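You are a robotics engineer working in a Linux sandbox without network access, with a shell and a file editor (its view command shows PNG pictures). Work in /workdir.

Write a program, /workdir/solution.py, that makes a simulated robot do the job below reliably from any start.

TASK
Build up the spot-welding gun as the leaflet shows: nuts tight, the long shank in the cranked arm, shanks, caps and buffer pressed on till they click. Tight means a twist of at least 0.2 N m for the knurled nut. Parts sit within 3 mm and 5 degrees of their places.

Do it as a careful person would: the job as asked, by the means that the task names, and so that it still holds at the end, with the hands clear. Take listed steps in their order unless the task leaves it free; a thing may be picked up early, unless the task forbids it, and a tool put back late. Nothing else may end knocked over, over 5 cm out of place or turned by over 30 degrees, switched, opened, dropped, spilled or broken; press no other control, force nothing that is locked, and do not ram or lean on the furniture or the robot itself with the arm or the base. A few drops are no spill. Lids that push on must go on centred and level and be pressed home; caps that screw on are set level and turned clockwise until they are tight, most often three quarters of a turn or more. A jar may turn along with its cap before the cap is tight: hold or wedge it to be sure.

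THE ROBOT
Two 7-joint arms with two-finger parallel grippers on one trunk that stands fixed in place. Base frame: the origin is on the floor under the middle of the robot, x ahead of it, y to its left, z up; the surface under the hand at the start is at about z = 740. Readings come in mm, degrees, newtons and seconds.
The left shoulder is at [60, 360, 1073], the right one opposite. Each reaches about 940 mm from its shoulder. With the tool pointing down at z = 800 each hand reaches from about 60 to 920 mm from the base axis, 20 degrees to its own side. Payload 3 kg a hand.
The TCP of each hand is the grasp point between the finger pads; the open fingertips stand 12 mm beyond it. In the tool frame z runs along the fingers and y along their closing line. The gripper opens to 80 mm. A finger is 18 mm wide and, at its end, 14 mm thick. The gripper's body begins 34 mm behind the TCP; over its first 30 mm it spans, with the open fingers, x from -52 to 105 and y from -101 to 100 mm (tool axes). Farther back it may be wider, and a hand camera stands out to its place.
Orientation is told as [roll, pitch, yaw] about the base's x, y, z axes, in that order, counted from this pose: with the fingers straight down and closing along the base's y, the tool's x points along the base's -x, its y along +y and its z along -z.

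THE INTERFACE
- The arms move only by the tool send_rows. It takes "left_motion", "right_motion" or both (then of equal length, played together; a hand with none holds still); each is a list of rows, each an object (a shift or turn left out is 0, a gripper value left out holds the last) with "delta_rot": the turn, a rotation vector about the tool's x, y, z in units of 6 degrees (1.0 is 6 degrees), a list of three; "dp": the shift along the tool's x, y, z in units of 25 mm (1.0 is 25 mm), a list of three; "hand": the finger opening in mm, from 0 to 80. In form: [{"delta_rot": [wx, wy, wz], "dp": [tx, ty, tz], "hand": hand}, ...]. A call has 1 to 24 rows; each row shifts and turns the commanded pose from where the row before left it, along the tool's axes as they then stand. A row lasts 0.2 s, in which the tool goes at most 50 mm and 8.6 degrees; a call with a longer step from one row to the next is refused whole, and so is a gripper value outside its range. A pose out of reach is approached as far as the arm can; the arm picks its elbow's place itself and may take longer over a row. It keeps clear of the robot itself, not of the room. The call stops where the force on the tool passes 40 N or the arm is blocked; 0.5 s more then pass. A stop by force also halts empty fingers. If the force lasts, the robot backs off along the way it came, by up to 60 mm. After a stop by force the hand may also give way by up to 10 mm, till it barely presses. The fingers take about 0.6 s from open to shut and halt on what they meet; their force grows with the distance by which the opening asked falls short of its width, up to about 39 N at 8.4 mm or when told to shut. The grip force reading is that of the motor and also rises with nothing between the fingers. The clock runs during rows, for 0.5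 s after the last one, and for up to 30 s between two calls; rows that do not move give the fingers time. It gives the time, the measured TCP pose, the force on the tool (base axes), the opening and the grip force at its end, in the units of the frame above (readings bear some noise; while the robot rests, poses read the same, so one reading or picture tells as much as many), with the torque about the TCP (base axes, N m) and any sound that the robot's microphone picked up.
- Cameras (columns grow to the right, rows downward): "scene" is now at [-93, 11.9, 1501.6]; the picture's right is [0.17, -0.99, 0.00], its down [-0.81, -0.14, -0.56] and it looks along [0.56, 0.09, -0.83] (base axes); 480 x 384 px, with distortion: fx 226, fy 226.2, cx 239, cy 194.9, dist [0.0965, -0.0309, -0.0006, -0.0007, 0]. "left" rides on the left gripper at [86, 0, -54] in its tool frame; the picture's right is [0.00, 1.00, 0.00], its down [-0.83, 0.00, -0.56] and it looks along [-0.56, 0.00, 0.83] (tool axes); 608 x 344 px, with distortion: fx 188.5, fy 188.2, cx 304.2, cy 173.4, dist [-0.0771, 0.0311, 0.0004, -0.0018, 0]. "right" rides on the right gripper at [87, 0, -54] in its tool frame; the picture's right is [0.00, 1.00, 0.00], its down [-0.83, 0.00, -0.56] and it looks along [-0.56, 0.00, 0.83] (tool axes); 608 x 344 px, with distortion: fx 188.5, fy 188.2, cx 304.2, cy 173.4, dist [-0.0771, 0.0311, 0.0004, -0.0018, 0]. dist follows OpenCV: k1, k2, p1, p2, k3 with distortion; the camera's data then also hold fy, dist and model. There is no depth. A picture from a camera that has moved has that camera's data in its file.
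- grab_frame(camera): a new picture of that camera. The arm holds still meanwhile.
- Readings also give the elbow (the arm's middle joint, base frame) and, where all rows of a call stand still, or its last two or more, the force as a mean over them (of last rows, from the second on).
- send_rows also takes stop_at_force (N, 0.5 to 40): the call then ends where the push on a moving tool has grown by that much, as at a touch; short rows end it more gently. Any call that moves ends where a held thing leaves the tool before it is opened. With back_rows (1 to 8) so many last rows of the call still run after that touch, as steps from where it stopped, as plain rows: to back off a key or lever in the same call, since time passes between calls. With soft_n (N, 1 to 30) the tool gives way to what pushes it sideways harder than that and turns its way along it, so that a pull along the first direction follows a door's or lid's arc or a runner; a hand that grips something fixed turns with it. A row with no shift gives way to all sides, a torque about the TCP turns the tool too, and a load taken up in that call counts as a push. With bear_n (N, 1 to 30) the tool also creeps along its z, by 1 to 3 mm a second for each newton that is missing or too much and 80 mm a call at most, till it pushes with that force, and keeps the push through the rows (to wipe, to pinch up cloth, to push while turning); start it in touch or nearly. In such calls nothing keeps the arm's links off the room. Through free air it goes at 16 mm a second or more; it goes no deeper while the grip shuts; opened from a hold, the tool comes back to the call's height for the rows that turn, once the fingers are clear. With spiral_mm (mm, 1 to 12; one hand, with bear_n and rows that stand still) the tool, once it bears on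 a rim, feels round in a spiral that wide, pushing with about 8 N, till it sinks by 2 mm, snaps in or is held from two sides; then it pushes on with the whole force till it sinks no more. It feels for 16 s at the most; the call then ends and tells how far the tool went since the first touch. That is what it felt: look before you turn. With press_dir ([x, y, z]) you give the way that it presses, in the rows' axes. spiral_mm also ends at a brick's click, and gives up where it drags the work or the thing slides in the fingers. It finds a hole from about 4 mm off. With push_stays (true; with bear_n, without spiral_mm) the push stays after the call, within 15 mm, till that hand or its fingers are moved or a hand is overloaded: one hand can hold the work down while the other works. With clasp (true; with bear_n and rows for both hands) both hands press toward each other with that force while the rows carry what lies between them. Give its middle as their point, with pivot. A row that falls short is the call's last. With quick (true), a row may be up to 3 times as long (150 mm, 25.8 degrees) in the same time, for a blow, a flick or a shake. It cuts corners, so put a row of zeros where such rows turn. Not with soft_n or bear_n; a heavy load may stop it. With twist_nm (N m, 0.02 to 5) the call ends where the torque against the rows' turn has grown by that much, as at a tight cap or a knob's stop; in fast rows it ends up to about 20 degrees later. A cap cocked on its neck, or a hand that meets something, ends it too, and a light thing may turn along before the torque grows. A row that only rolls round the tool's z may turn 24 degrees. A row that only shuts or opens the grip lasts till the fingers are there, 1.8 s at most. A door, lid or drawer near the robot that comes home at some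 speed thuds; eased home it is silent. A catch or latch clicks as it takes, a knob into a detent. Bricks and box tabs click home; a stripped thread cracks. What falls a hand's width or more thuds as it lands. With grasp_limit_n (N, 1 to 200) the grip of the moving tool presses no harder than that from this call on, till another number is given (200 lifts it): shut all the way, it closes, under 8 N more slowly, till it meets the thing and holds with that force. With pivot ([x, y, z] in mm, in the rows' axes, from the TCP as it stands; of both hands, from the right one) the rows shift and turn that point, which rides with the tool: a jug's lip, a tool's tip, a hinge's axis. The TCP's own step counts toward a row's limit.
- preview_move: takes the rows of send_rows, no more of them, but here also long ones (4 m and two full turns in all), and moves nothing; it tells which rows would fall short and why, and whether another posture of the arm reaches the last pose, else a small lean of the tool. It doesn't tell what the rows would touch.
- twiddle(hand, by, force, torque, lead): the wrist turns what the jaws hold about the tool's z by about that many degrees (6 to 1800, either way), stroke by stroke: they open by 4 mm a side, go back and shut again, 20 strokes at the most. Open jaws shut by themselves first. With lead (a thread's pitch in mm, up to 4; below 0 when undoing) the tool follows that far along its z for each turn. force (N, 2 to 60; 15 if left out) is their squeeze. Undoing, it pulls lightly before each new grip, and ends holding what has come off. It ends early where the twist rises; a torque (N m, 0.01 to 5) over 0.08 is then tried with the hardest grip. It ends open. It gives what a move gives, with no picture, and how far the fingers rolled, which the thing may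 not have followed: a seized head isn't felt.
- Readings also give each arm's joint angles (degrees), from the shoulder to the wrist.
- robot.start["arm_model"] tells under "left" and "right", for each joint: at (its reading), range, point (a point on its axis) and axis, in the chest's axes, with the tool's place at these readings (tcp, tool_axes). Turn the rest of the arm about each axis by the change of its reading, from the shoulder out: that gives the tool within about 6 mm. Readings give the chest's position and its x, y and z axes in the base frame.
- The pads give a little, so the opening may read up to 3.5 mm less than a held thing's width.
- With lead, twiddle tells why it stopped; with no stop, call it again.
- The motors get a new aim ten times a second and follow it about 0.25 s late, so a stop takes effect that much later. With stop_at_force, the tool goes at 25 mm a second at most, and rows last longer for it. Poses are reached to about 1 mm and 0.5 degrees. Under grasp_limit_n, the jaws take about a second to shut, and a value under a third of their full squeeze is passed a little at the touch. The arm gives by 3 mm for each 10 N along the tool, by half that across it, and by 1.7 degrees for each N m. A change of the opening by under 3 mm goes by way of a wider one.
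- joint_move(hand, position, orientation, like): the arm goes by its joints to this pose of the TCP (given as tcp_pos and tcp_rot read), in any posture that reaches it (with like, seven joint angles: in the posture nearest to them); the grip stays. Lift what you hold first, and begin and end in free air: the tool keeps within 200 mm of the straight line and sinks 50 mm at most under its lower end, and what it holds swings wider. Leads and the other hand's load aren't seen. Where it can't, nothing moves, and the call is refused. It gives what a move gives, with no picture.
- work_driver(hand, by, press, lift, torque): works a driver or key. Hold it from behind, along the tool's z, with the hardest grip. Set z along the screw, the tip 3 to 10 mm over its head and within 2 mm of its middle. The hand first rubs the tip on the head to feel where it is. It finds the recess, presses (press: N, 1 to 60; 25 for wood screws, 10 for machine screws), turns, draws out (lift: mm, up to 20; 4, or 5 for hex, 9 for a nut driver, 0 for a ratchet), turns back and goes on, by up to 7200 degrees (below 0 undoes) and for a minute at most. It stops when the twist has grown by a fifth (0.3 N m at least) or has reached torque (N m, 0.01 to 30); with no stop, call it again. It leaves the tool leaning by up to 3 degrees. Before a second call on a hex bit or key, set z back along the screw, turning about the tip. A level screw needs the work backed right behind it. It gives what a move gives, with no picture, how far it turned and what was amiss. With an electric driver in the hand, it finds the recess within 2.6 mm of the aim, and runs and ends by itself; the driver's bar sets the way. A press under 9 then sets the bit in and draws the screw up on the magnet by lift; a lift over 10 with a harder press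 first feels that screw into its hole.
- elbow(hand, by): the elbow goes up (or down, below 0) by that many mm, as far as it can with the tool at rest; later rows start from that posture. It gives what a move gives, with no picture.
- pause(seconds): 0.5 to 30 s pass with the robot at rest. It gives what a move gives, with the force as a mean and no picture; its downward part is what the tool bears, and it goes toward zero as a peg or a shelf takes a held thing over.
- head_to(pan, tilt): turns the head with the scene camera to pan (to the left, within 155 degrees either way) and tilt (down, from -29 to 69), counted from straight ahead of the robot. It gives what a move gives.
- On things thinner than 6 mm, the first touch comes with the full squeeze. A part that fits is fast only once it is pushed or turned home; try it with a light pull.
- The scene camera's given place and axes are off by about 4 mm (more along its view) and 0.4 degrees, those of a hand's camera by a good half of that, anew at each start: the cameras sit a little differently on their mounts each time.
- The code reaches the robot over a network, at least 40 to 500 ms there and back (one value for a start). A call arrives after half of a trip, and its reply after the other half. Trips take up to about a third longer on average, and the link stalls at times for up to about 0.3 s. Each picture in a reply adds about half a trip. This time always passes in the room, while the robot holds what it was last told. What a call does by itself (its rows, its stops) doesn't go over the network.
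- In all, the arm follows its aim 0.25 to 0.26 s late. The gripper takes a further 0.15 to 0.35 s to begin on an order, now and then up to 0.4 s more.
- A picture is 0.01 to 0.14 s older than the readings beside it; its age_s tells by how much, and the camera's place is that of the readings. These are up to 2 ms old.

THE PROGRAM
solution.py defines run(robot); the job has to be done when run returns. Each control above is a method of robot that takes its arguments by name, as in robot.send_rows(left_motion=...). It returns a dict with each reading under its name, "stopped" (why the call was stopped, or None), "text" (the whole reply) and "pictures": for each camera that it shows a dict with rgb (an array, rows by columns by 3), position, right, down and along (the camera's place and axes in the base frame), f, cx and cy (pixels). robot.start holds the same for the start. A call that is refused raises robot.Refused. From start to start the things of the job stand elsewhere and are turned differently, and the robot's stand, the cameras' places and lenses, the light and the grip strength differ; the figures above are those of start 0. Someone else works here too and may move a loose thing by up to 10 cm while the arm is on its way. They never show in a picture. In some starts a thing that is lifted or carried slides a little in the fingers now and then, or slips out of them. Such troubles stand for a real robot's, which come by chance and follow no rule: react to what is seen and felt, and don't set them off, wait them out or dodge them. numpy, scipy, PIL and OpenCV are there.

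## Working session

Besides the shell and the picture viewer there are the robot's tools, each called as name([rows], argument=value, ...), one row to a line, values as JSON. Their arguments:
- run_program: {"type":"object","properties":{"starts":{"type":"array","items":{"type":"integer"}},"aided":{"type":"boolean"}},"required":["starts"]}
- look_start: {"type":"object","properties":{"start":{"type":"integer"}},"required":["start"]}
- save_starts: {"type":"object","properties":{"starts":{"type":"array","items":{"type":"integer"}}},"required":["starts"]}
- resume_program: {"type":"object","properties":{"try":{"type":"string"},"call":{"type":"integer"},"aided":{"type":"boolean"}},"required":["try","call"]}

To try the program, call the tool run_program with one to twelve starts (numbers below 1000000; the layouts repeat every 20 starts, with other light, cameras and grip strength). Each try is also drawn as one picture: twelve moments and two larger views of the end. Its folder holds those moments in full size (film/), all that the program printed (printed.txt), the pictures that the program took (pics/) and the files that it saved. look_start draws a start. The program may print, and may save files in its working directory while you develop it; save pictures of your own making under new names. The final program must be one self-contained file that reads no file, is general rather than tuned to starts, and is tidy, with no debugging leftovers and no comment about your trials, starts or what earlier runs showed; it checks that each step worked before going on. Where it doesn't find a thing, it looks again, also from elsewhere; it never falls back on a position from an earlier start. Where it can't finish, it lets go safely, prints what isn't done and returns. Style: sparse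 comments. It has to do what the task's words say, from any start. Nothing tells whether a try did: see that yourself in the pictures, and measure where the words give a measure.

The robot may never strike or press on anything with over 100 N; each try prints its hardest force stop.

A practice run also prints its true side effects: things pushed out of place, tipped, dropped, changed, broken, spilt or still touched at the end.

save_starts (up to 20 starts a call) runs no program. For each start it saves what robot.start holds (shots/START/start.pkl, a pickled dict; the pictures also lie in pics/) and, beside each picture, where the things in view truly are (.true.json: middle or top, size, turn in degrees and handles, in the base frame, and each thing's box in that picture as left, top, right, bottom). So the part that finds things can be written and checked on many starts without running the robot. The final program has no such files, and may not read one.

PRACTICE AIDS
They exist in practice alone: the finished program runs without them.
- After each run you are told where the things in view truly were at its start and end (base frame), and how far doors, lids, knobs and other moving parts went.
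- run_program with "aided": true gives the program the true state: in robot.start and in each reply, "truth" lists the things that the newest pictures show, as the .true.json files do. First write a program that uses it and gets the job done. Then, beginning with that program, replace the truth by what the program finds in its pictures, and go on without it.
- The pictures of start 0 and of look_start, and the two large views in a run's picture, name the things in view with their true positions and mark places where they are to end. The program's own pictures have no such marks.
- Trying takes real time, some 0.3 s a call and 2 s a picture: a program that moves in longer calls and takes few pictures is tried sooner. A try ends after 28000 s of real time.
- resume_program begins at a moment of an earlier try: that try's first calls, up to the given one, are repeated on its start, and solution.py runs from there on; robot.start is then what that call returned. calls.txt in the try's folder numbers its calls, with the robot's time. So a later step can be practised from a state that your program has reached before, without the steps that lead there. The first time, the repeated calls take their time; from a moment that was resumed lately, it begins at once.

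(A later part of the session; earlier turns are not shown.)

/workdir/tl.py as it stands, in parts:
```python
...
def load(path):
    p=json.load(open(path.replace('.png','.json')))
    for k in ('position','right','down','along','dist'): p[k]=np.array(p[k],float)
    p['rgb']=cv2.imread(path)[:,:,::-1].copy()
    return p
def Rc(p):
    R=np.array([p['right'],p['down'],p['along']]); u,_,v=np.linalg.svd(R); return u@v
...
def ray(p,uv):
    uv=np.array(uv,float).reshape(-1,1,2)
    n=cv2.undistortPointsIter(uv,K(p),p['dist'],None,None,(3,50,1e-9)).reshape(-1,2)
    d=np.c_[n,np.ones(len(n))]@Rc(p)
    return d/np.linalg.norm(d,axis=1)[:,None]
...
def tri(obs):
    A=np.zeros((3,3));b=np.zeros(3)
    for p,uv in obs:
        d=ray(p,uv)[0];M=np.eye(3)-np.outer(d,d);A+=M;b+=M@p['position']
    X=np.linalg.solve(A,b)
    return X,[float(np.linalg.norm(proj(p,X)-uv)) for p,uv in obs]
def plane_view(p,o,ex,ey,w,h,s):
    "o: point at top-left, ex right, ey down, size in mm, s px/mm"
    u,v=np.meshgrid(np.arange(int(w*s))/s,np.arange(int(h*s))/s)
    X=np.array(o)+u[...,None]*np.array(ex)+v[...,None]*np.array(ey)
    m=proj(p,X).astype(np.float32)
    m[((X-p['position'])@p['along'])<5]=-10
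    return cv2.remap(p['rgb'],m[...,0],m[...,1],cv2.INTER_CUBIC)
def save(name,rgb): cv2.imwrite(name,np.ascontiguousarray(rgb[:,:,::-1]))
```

run_program(starts=[0])

```text
start 0: the program ran to its end; ended at 191 s after 144 calls; force stops 2, the hardest at 47 N; side effects: none; picture: runs/004_start0/film.png
truly, at the start (base frame, mm): straight copper arm middle [257.0, 215.0, 750.0], turned -83.0 degrees; black clamp plate middle [352.0, 302.0, 745.0], turned -92.0 degrees; thrust washer middle [599.0, -163.0, 757.0], turned -87.0 degrees; cranked moving arm middle [482.0, 562.0, 760.0], turned -139.0 degrees; large pivot bush middle [502.0, -93.0, 752.0], turned -97.0 degrees; spacer sleeve middle [337.0, -248.0, 755.0], turned -38.0 degrees; green side plate middle [331.0, 111.0, 745.0], turned -83.0 degrees; small link bush middle [601.0, -211.0, 755.0], turned 175.0 degrees; link pin middle [274.0, -68.0, 759.0], turned 153.0 degrees; braided copper shunt middle [485.0, 353.0, 747.0], turned 166.0 degrees; knurled nut middle [248.0, 62.0, 747.0], turned 168.0 degrees; knurled nut middle [275.0, -273.0, 747.0], turned 76.0 degrees; knurled nut middle [268.0, -182.0, 747.0], turned 166.0 degrees; knurled nut middle [373.0, -184.0, 747.0], turned 78.0 degrees; knurled nut middle [331.0, 12.0, 747.0], turned 138.0 degrees; rubber buffer middle [395.0, -393.0, 749.0], turned 71.0 degrees
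truly, at the end (base frame, mm): straight copper arm middle [257.0, 215.0, 750.0], turned -83.0 degrees; black clamp plate middle [352.0, 302.0, 745.0], turned -92.0 degrees; thrust washer middle [599.0, -163.0, 757.0], turned -87.0 degrees; cranked moving arm middle [482.0, 562.0, 760.0], turned -139.0 degrees; large pivot bush middle [502.0, -93.0, 752.0], turned -97.0 degrees; spacer sleeve middle [337.0, -248.0, 755.0], turned -38.0 degrees; green side plate middle [331.0, 111.0, 745.0], turned -83.0 degrees; small link bush middle [601.0, -211.0, 755.0], turned 175.0 degrees; link pin middle [274.0, -68.0, 759.0], turned 153.0 degrees; braided copper shunt middle [485.0, 353.0, 747.0], turned 166.0 degrees; knurled nut middle [248.0, 62.0, 747.0], turned 168.0 degrees; knurled nut middle [275.0, -273.0, 747.0], turned 76.0 degrees; knurled nut middle [268.0, -182.0, 747.0], turned 166.0 degrees; knurled nut middle [373.0, -184.0, 747.0], turned 78.0 degrees; knurled nut middle [331.0, 12.0, 747.0], turned 138.0 degrees; rubber buffer middle [395.0, -393.0, 749.0], turned 71.0 degrees
l [479.7, 199.7, 950.2] [0.0, 0.0, 0.0]
step 0.5 [479.7, 199.7, 950.2] [0.0, 0.0, 0.0] 5.8
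step 0.5 [479.7, 199.7, 950.2] [0.0, 0.0, 0.0] 6.6
step 0.5 [479.5, 200.6, 950.2] [0.0, 0.0, 0.1] 7.4
step 0.5 [479.5, 200.5, 950.2] [0.0, 0.0, 0.0] 8.2
step -0.5 [479.5, 200.6, 950.2] [0.0, 0.0, 0.0] 9.0
step -0.5 [479.5, 200.8, 949.1] [0.0, 0.0, 0.0] 9.8
step -0.5 [479.5, 200.8, 949.2] [0.0, 0.0, 0.0] 10.7
step -0.5 [480.6, 199.6, 950.3] [0.0, 0.0, 0.0] 11.5
step 2 [480.3, 201.8, 950.1] [0.0, 0.0, 0.1] 12.3
step 2 [480.0, 204.4, 950.1] [0.0, 0.0, 0.0] 13.2
step -2 [479.4, 202.4, 949.4] [0.0, 0.0, 0.1] 14.0
step -2 [480.0, 200.8, 949.5] [0.0, 0.0, 0.1] 14.8
step 20 [479.5, 219.6, 949.2] [-0.1, 0.0, 0.0] 15.6
step -20 [479.7, 200.8, 947.7] [0.1, 0.0, 0.1] 16.5
step 20 [480.2, 218.8, 948.2] [-0.1, 0.0, 0.0] 17.3
step -20 [480.8, 199.9, 948.4] [0.1, 0.0, 0.1] 18.1
back [479.9, 199.4, 949.9] [0.2, 0.0, 0.1] 20.0
still [480.1, 199.7, 950.2] [0.0, 0.0, 0.0]
back [479.6, 199.3, 949.9] [0.2, 0.1, 0.1] 22.6
still [479.5, 199.3, 950.1] [0.0, 0.0, 0.1]
back [479.9, 200.4, 948.5] [0.2, 0.0, 0.1] 25.3
still [480.0, 200.7, 948.6] [0.0, 0.0, 0.0]
move left [450. 300. 950.] err [-0.8 -0.4  0.4] ang [-0.1, 0.2, -0.0] F [0.5, -1.1, 0.3] t 47.6 []
  stopped: stopped in row 14 (left hand): the force on the tool passed its limit at 40 N (the readings are from after the stop); the commanded pose is now the measured one
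  stopped: stopped in row 7 (left hand): the force on the tool passed its limit at 47 N (the readings are from after the stop); the commanded pose is now the measured one
move left [400. 400. 950.] err [4.5 0.2 0.7] ang [-0.3, 0.3, -0.2] F [-0.9, 1.1, -1.1] t 97.8 []
move right [ 450. -250.  950.] err [0.4 0.2 0.9] ang [0.1, 0.1, 0.4] F [0.0, -0.3, 0.4] t 113.9 []
move right [ 420. -100.  950.] err [ 0.2  0.2 -0.4] ang [-0.1, 0.3, -0.2] F [-0.4, -0.3, -1.0] t 163.0 []
move right [ 420. -150.  950.] err [0.  0.4 0.5] ang [0.2, 0.1, -0.2] F [0.4, -0.3, 0.4] t 175.6 []
move left [420.  60. 900.] err [-2.1 -1.7 -0.3] ang [0.2, -0.2, -0.0] F [-0.1, -0.2, 0.6] t 178.7 []
move left [420.  80. 930.] err [-1.6 -0.2  0.2] ang [-0.1, 0.0, -0.1] F [-0.7, -0.1, -0.1] t 181.1 []
move right [ 420. -100.  950.] err [ 0.4 -0.4 -0.3] ang [-0.1, 0.1, -0.2] F [-0.1, -0.7, -0.6] t 182.2 []
move right [ 420. -100.  950.] err [-0.4  0.1  0.3] ang [-0.1, 0.2, 0.3] F [-0.4, 0.0, 0.5] t 185.4 []
move right [ 420. -100.  950.] err [ 0.2 -0.7 -0.6] ang [0.2, -0.0, -0.1] F [-0.4, 0.0, 0.0] t 190.8 []
```

```bash
cd /workdir; ls runs/004_start0 | tr '\n' ' '
```

```text
calls.txt film film.png p001.pkl p002.pkl p003.pkl p004.pkl p005.pkl p006.pkl p007.pkl p008.pkl p009.pkl p010.pkl p011.pkl p012.pkl p013.pkl p014.pkl p015.pkl p016.pkl p017.pkl p018.pkl p019.pkl p020.pkl p021.pkl p022.pkl p023.pkl p024.pkl p025.pkl p026.pkl p027.pkl p028.pkl p029.pkl p030.pkl p031.pkl p032.pkl p033.pkl p034.pkl p035.pkl p036.pkl p037.pkl p038.pkl p039.pkl p040.pkl p041.pkl p042.pkl p043.pkl p044.pkl p045.pkl p046.pkl p047.pkl p048.pkl p049.pkl p050.pkl p051.pkl p052.pkl p053.pkl pics printed.txt solution.py 
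```

```bash
cd /workdir; cat >> tl.py <<'E'
def pk(run,i): return pickle.load(open(f'runs/{run}/p{i:03d}.pkl','rb'))
def sheet(ims,cols,name,labels=None):
    h=max(i.shape[0] for i in ims); w=max(i.shape[1] for i in ims); out=[]
    for k,i in enumerate(ims):
        o=np.zeros((h,w,3),np.uint8); o[:i.shape[0],:i.shape[1]]=i
        if labels is not None: cv2.putText(o,str(labels[k]),(4,16),0,0.55,(255,255,0),2)
        out.append(o)
    while len(out)%cols: out.append(np.zeros((h,w,3),np.uint8))
    save(name,np.vstack([np.hstack(out[i:i+cols]) for i in range(0,len(out),cols)]))
def zoom(rgb,s,box=None):
    if box: rgb=rgb[box[1]:box[3],box[0]:box[2]]
    return cv2.resize(rgb,None,fx=s,fy=s,interpolation=cv2.INTER_CUBIC)
E
python3 - <<'E'
from tl import *
np.set_printoptions(precision=1,suppress=True)
ids=[8,11,12,13,14,16,17,18,19,20,21,22]
for i in range(19,25): d=pk('004_start0',i); print(i,d[0],d[3][0])
sheet([zoom(pk('004_start0',i)[2]['rgb'],1.9,(140,20,470,230)) for i in ids],3,'v/a.png',ids)
E
```

```text
19 arm [315.6 214.4 822.1]
20 arm [256.9 170.5 834.7]
21 arm [252.1 180.5 834.2]
22 arm [252.3 180.5 834.2]
23 green [367.5 121.4 785.7]
24 green [353.2 109.4 789.6]
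```

View /workdir/v/a.png

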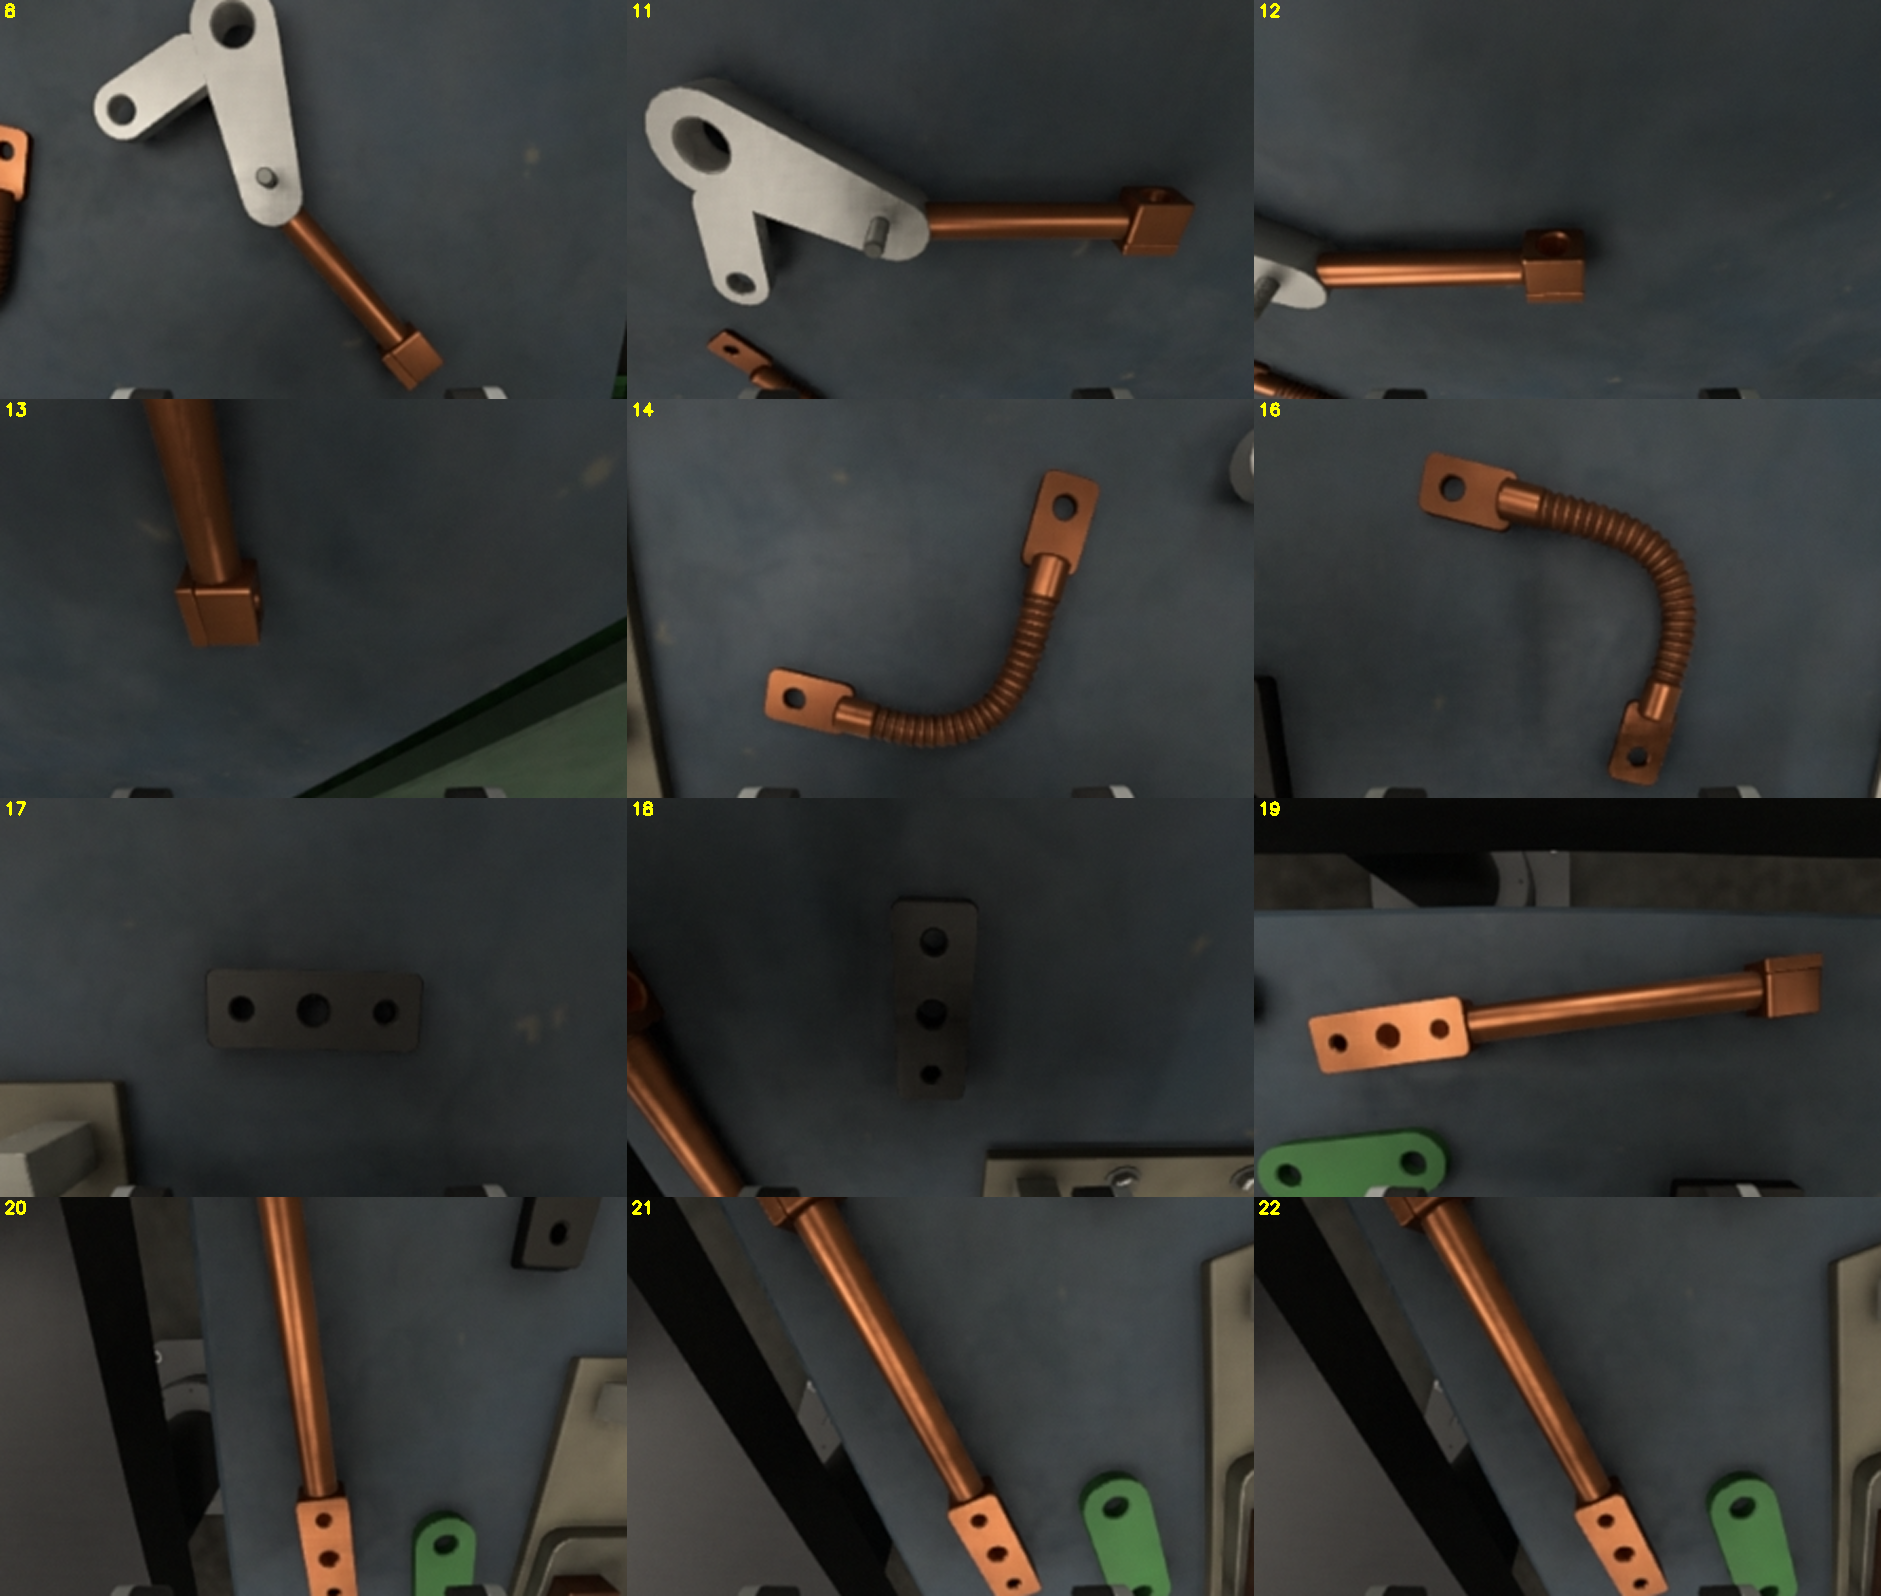

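```bash
cd /workdir; python3 - <<'E'
from tl import *
np.set_printoptions(precision=1,suppress=True)
ids=[30,31,32,34,36,37,38,40,42,44,45,46]
sheet([zoom(pk('004_start0',i)[2]['rgb'],3,(224,60,384,200)) for i in ids]+[zoom(pk('004_start0',i)[2]['rgb'],1.4,(130,0,470,300)) for i in (50,51,52,53)],4,'v/a.png',ids+[50,51,52,53])
E
ls runs/004_start0/film; grep -n -B2 -A2 stop runs/004_start0/calls.txt | head -20; sed -n 62,72p runs/004_start0/calls.txt
```

```text
00_0s.png
01_17s.png
02_28s.png
03_48s.png
04_65s.png
05_77s.png
06_95s.png
07_108s.png
08_128s.png
09_152s.png
10_169s.png
11_191s.png
62 76.6 s grab_frame
63 79.9 s send_rows
64 80.0 s grab_frame
65 83.3 s send_rows
66 83.5 s grab_frame
67 86.8 s send_rows
68 86.9 s grab_frame
69 88.6 s send_rows
70 88.7 s grab_frame
71 89.6 s send_rows
72 89.7 s grab_frame
```

View /workdir/v/a.png

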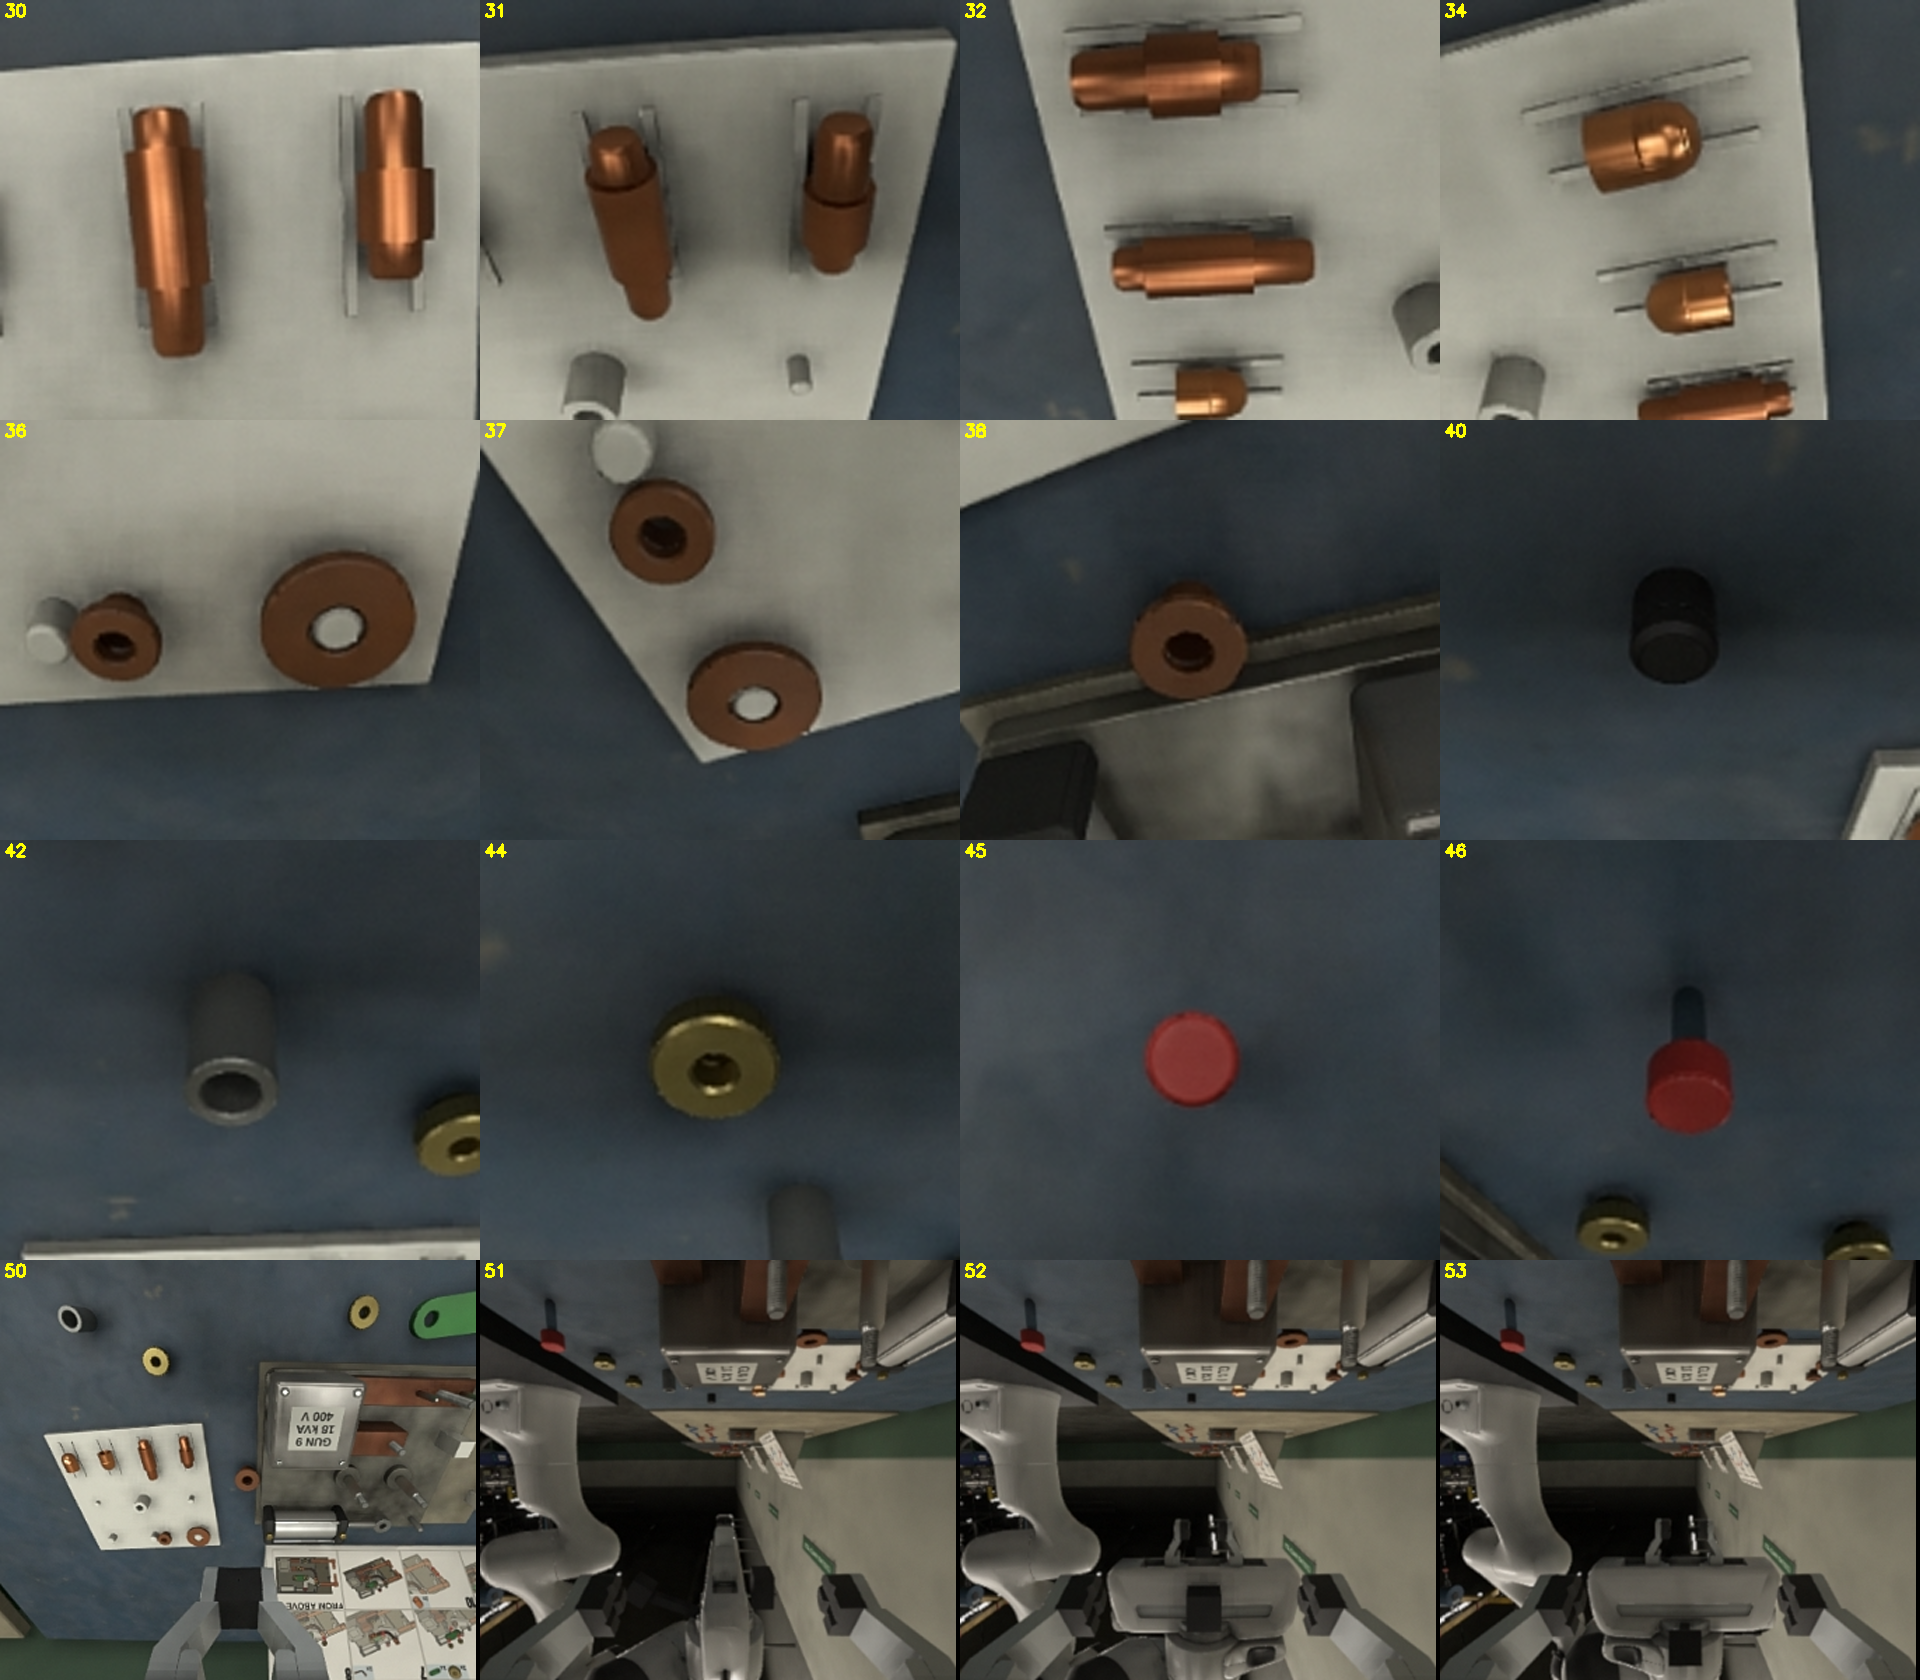

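View /workdir/runs/004_start0/film.png

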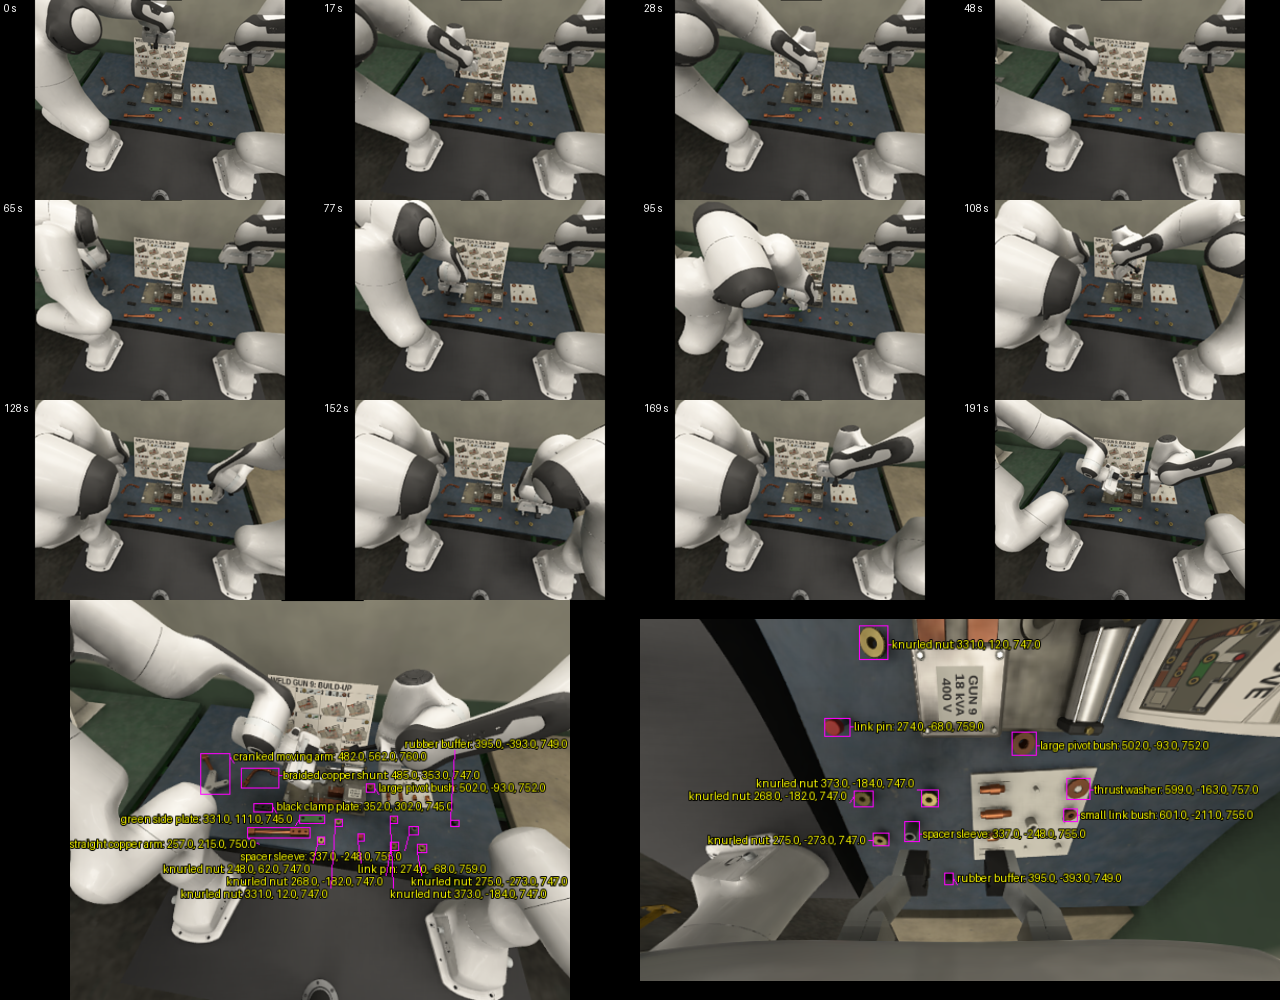

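```bash
cd /workdir; cat > ba.py <<'E'
from tl import *
from scipy.spatial.transform import Rotation as Rot
from scipy.optimize import least_squares
np.set_printoptions(precision=2,suppress=True)
def fixed(p,c):
    q=dict(p); R=Rc(p); q['position']=p['position']+R.T@c[:3]
    R2=Rot.from_rotvec(np.radians(c[3:6])).as_matrix().T@R
    q['right'],q['down'],q['along']=R2; return q
def calib(pics):
    sift=cv2.SIFT_create(contrastThreshold=0.02); F=[]
    for p in pics:
        g=cv2.cvtColor(cv2.resize(p['rgb'],None,fx=2,fy=2,interpolation=cv2.INTER_CUBIC),cv2.COLOR_RGB2GRAY)
        m=np.zeros_like(g); m[:430]=255
        k,d=sift.detectAndCompute(g,m); uv=(np.array([a.pt for a in k])-0.25+.5)/2-.5
        F.append((ray(p,uv)@Rc(p).T,d))
    M=[]
    for i in range(len(pics)):
        for j in range(i):
            if np.linalg.norm(pics[i]['position']-pics[j]['position'])<25: continue
            ms=[a for a,b in cv2.BFMatcher().knnMatch(F[i][1],F[j][1],k=2) if a.distance<0.7*b.distance]
            for a in ms: M.append((i,j,F[i][0][a.queryIdx],F[j][0][a.trainIdx]))
    I=np.array([m[0] for m in M]);J=np.array([m[1] for m in M]);A=np.array([m[2] for m in M]);B=np.array([m[3] for m in M])
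    def res(c,full=False):
        Q=[fixed(p,c) for p in pics]; Rs=np.array([Rc(q) for q in Q]); Cs=np.array([q['position'] for q in Q])
        a=np.einsum('ni,nij->nj',A,Rs[I]);b=np.einsum('ni,nij->nj',B,Rs[J]);t=Cs[J]-Cs[I]
        n=np.cross(a,b); e=(n*t).sum(1)
        return 188*e/np.sqrt((np.cross(t,a)**2).sum(1)+(np.cross(t,b)**2).sum(1))
    k=np.abs(res(np.zeros(6)))<5
    s=least_squares(lambda c:res(c)[k],np.zeros(6),loss='cauchy',f_scale=0.3)
    r=res(s.x); cov=np.linalg.inv(s.jac.T@s.jac)*0.2**2
    print(len(M),k.sum(),'before',np.median(np.abs(res(np.zeros(6))[k])),'after',np.median(np.abs(r[k])),s.x,np.sqrt(np.diag(cov)))
    return s.x
if __name__=='__main__':
    D=[pk('004_start0',i) for i in range(1,51)]
    out={}
    for h in ('left','right'):
        ps=[d[2] for d in D if d[1]==h]
        out[h]=calib(ps)
        calib([d[2] for d in D if d[1]==h and d[0]=='fix'])
        d=[d for d in D if d[1]==h]
        print(np.array([e[3][1].T@(e[2]['position']-e[3][0]) for e in d[:4]]), Rc(d[0][2])@d[0][3][1])
    calib([load(f) for f in sorted(glob.glob('runs/003_start0/pics/0*_left.png'))])
    pickle.dump(out,open('cal0.pkl','wb'))
E
time python3 ba.py
```

```text
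2956 1390 before 0.872797801027979 after 0.15303958300405973 [ 1.02 -0.1  -2.04 -0.17  0.09  0.13] [0.05 0.12 0.28 0.02 0.01 0.02]
1282 1035 before 0.8477967127817668 after 0.115221833576407 [ 1.08 -0.09 -2.19 -0.19  0.09  0.08] [0.06 0.24 0.84 0.03 0.02 0.05]
[[ 85.4   -0.7  -54.7 ]
 [ 85.75  -1.13 -54.95]
 [ 85.15  -0.88 -54.93]
 [ 86.34  -0.36 -54.52]] [[ 0.    1.   -0.  ]
 [-0.83 -0.   -0.56]
 [-0.56  0.    0.83]]
6459 2525 before 0.9455561688978334 after 0.18147795891326268 [ 2.21  4.08 -4.75 -0.06 -0.02  0.04] [0.05 0.06 0.08 0.01 0.01 0.01]
1040 771 before 1.141737313435686 after 0.09786097796532665 [ 1.76  5.19 -4.35  0.25  0.1  -0.02] [0.11 0.35 0.95 0.07 0.04 0.07]
[[ 86.7    0.26 -54.6 ]
 [ 87.36   0.57 -54.19]
 [ 87.03   0.36 -54.69]
 [ 86.57   0.65 -54.24]] [[-0.    1.   -0.  ]
 [-0.83 -0.   -0.56]
 [-0.56  0.    0.83]]
12981 6277 before 0.44230985650525595 after 0.3982946812937162 [-21.75   0.52  -4.12   0.04   0.04   0.08] [1.76 0.3  0.12 0.02 0.01 0.  ]
real	0m33.872s
user	0m48.731s
sys	0m2.506s
```

```bash
cd /workdir; python3 - <<'E'
from ba import *
D=[pk('004_start0',i) for i in range(1,51)]
for h in ('left','right'):
    d=[d for d in D if d[1]==h]
    a=np.array([e[3][1].T@(e[2]['position']-e[3][0]) for e in d]); print(a.mean(0),a.std(0))
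    Rs=Rot.from_matrix([Rc(e[2])@e[3][1] for e in d]); m=Rs.mean(); print(m.as_matrix().round(4).tolist(),np.degrees((Rs*m.inv()).as_rotvec()).std(0))
    print(a[-6:], [e[2]['age_s'] for e in d[-6:]])
    print(d[0][2]['position'],d[0][2]['right'].tolist())
E
grep -n "still\|step" runs/004_start0/printed.txt | head -8
```

```text
[ 85.26  -0.25 -54.87] [0.48 0.58 0.22]
[[-0.0002, 1.0, 0.0002], [-0.8274, -0.0, -0.5616], [-0.5616, -0.0003, 0.8274]] [0.07 0.06 0.06]
[[ 85.75  -0.39 -54.98]
 [ 84.88   0.09 -55.12]
 [ 85.12   0.3  -54.68]
 [ 85.05   0.25 -54.68]
 [ 85.39  -0.89 -55.35]
 [ 85.06  -0.58 -54.82]] [0.025, 0.052, 0.027, 0.023, 0.027, 0.035]
[ 384.    67.1 1006.3] [-0.0006, 1.0, 0.0009]
[ 87.02   0.23 -54.46] [0.42 0.34 0.29]
[[-0.0002, 1.0, -0.0009], [-0.8273, -0.0007, -0.5617], [-0.5617, 0.0007, 0.8273]] [0.05 0.06 0.06]
[[ 87.36   0.12 -54.33]
 [ 86.58   0.71 -54.5 ]
 [ 87.29   0.35 -54.35]
 [ 87.2    0.25 -54.55]
 [ 88.1    0.15 -55.45]
 [ 87.42   0.14 -54.51]] [0.024, 0.017, 0.049, 0.04, 0.047, 0.018]
[ 382.4   18.6 1005.3] [-0.0006, 1.0, 0.0003]
2:still [479.6, 199.7, 950.2] [0.0, 0.0, 0.0]
3:still [479.7, 199.7, 950.2] [0.0, 0.0, 0.0]
4:still [479.7, 199.7, 950.2] [0.0, 0.0, 0.0]
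5:still [479.7, 199.7, 950.2] [0.0, 0.0, 0.0]
6:step 0.5 [479.7, 199.7, 950.2] [0.0, 0.0, 0.0] 5.8
7:step 0.5 [479.7, 199.7, 950.2] [0.0, 0.0, 0.0] 6.6
8:step 0.5 [479.5, 200.6, 950.2] [0.0, 0.0, 0.1] 7.4
9:step 0.5 [479.5, 200.5, 950.2] [0.0, 0.0, 0.0] 8.2
```

```bash
cd /workdir; cat >> tl.py <<'E'
def grid(im,x0,y0,s,sx=1,sy=1,step=10):
    "label axes: value at col c is x0+sx*c/s"
    im=im.copy(); o=im.copy(); h,w=im.shape[:2]
    for k in range(-200,200):
        v=k*step
        c=int(round((v-x0)*sx*s)); r=int(round((v-y0)*sy*s))
        if 0<=c<w: cv2.line(o,(c,0),(c,h),(0,255,255),1); cv2.putText(im,str(v),(c+1,10),0,0.35,(255,255,0),1);cv2.putText(o,str(v),(c+1,10),0,0.35,(255,255,0),1)
        if 0<=r<h: cv2.line(o,(0,r),(w,r),(0,255,255),1); cv2.putText(im,str(v),(1,r-1),0,0.35,(255,255,0),1);cv2.putText(o,str(v),(1,r-1),0,0.35,(255,255,0),1)
    return cv2.addWeighted(im,0.75,o,0.25,0)
def gam(im,g=0.7): return (255*(im/255.)**g).astype(np.uint8)
E
cat > g1.py <<'E'
from ba import *
cal=pickle.load(open('cal0.pkl','rb'))
def V(i):
    d=pk('004_start0',i); return fixed(d[2],cal[d[1]])
def V3(n,h='left'): return fixed(load(f'runs/003_start0/pics/{n}_{h}.png'),cal[h])
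def top(p,c,yaw,z,box,s):
    a=np.radians(yaw); ex=np.array([np.cos(a),np.sin(a),0]); ey=np.array([-np.sin(a),np.cos(a),0])
    o=np.array([c[0],c[1],z])+ex*box[0]+ey*box[3]
    return grid(gam(plane_view(p,o,ex,-ey,box[1]-box[0],box[3]-box[2],s)),box[0],box[3],s,1,-1)
E
python3 - <<'E'
from g1 import *
P={(0,0):'032',(0,1):'036',(1,0):'039',(1,1):'043',(2,0):'045',(2,1):'050'}
P={k:V3(v) for k,v in P.items()}
def ob(X,Y):
    r,c=int(Y//572),int(X//990)
    return P[r,c],np.array([(X-c*990+.5)/2.2-.5+80,(Y-r*572+.5)/2.2-.5])
def T(n,*pts):
    X,e=tri([ob(*q) for q in pts]); print(f'{n:22s}',X.round(1),np.array(e).round(1))
T('pivot top',(1884,184),(1521,748),(1143,1321))
T('post2 top',(1633,180),(1261,752))
T('pivot collar',(1747,213),(1509,784),(1262,1356))
T('eye',(1728,381),(1488,952),(1241,1524))
T('peg top',(1860,395),(1629,967),(1377,1538))
T('mid stud top',(848,336),(547,912),(232,1486))
T('dowel r top',(746,329),(470,907),(194,1480))
T('term stud top',(670,469),(401,1053),(136,1622))
T('rest mid',(855,458),(632,1040),(390,1611))
T('rest near',(843,897),(616,1465))
T('rest far',(1835,882),(1603,1451))
T('base c near-left',(836,843),(639,1411))
T('base c far-left',(1802,984),(1617,1557))
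T('base c near-right',(326,264),(131,843))
T('label nl',(480,350),(188,931))
T('label fr',(339,473),(78,1051))
T('nut',(541,152),(319,728),(103,1306))
T('bush',(1272,233),(1051,809))
ims=[top(V(9),(482,562),-139,762,(-115,115,-70,60),4),top(V(8),(482,562),-139,762,(-115,115,-70,60),4),
top(V(19),(257,215),-83,760,(-115,115,-25,25),4),top(V(14),(485,353),166,744,(-80,80,-70,70),4)]
sheet(ims,2,'v/a.png')
E
```

```text
pivot top              [495.9  89.4 824. ] [0.1 0.3 0.2]
post2 top              [496.   25.4 824.4] [0.4 0.4]
pivot collar           [495.6  89.8 767.9] [0.9 0.5 0.4]
eye                    [557.4  81.8 782.9] [0.2 0.3 0.2]
peg top                [562.4 133.9 786.1] [0.1 0.3 0.3]
mid stud top           [395.7  95.4 819.1] [0.6 0.8 0.5]
dowel r top            [396.   73.5 804.3] [0.5 0.8 0.5]
term stud top          [441.9  50.6 812. ] [1.  0.4 0.7]
rest mid               [446.5 131.6 794. ] [0.5 0.6 0.3]
rest near              [395.2 217.  776.9] [0.4 0.4]
rest far               [531.6 217.3 776.3] [0.2 0.2]
base c near-left       [374.3 234.7 747.5] [0.1 0.1]
base c far-left        [582.8 235.3 748.1] [0. 0.]
base c near-right      [374.6 -81.8 746.3] [0.1 0.1]
label nl               [401.8 -11.7 812.6] [0.2 0.2]
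label fr               [443.  -58.5 811. ] [0. 0.]
nut                    [331.   11.2 753.7] [0.2 0.3 0.2]
bush                   [501.9 -93.6 763.5] [0.1 0.1]
```

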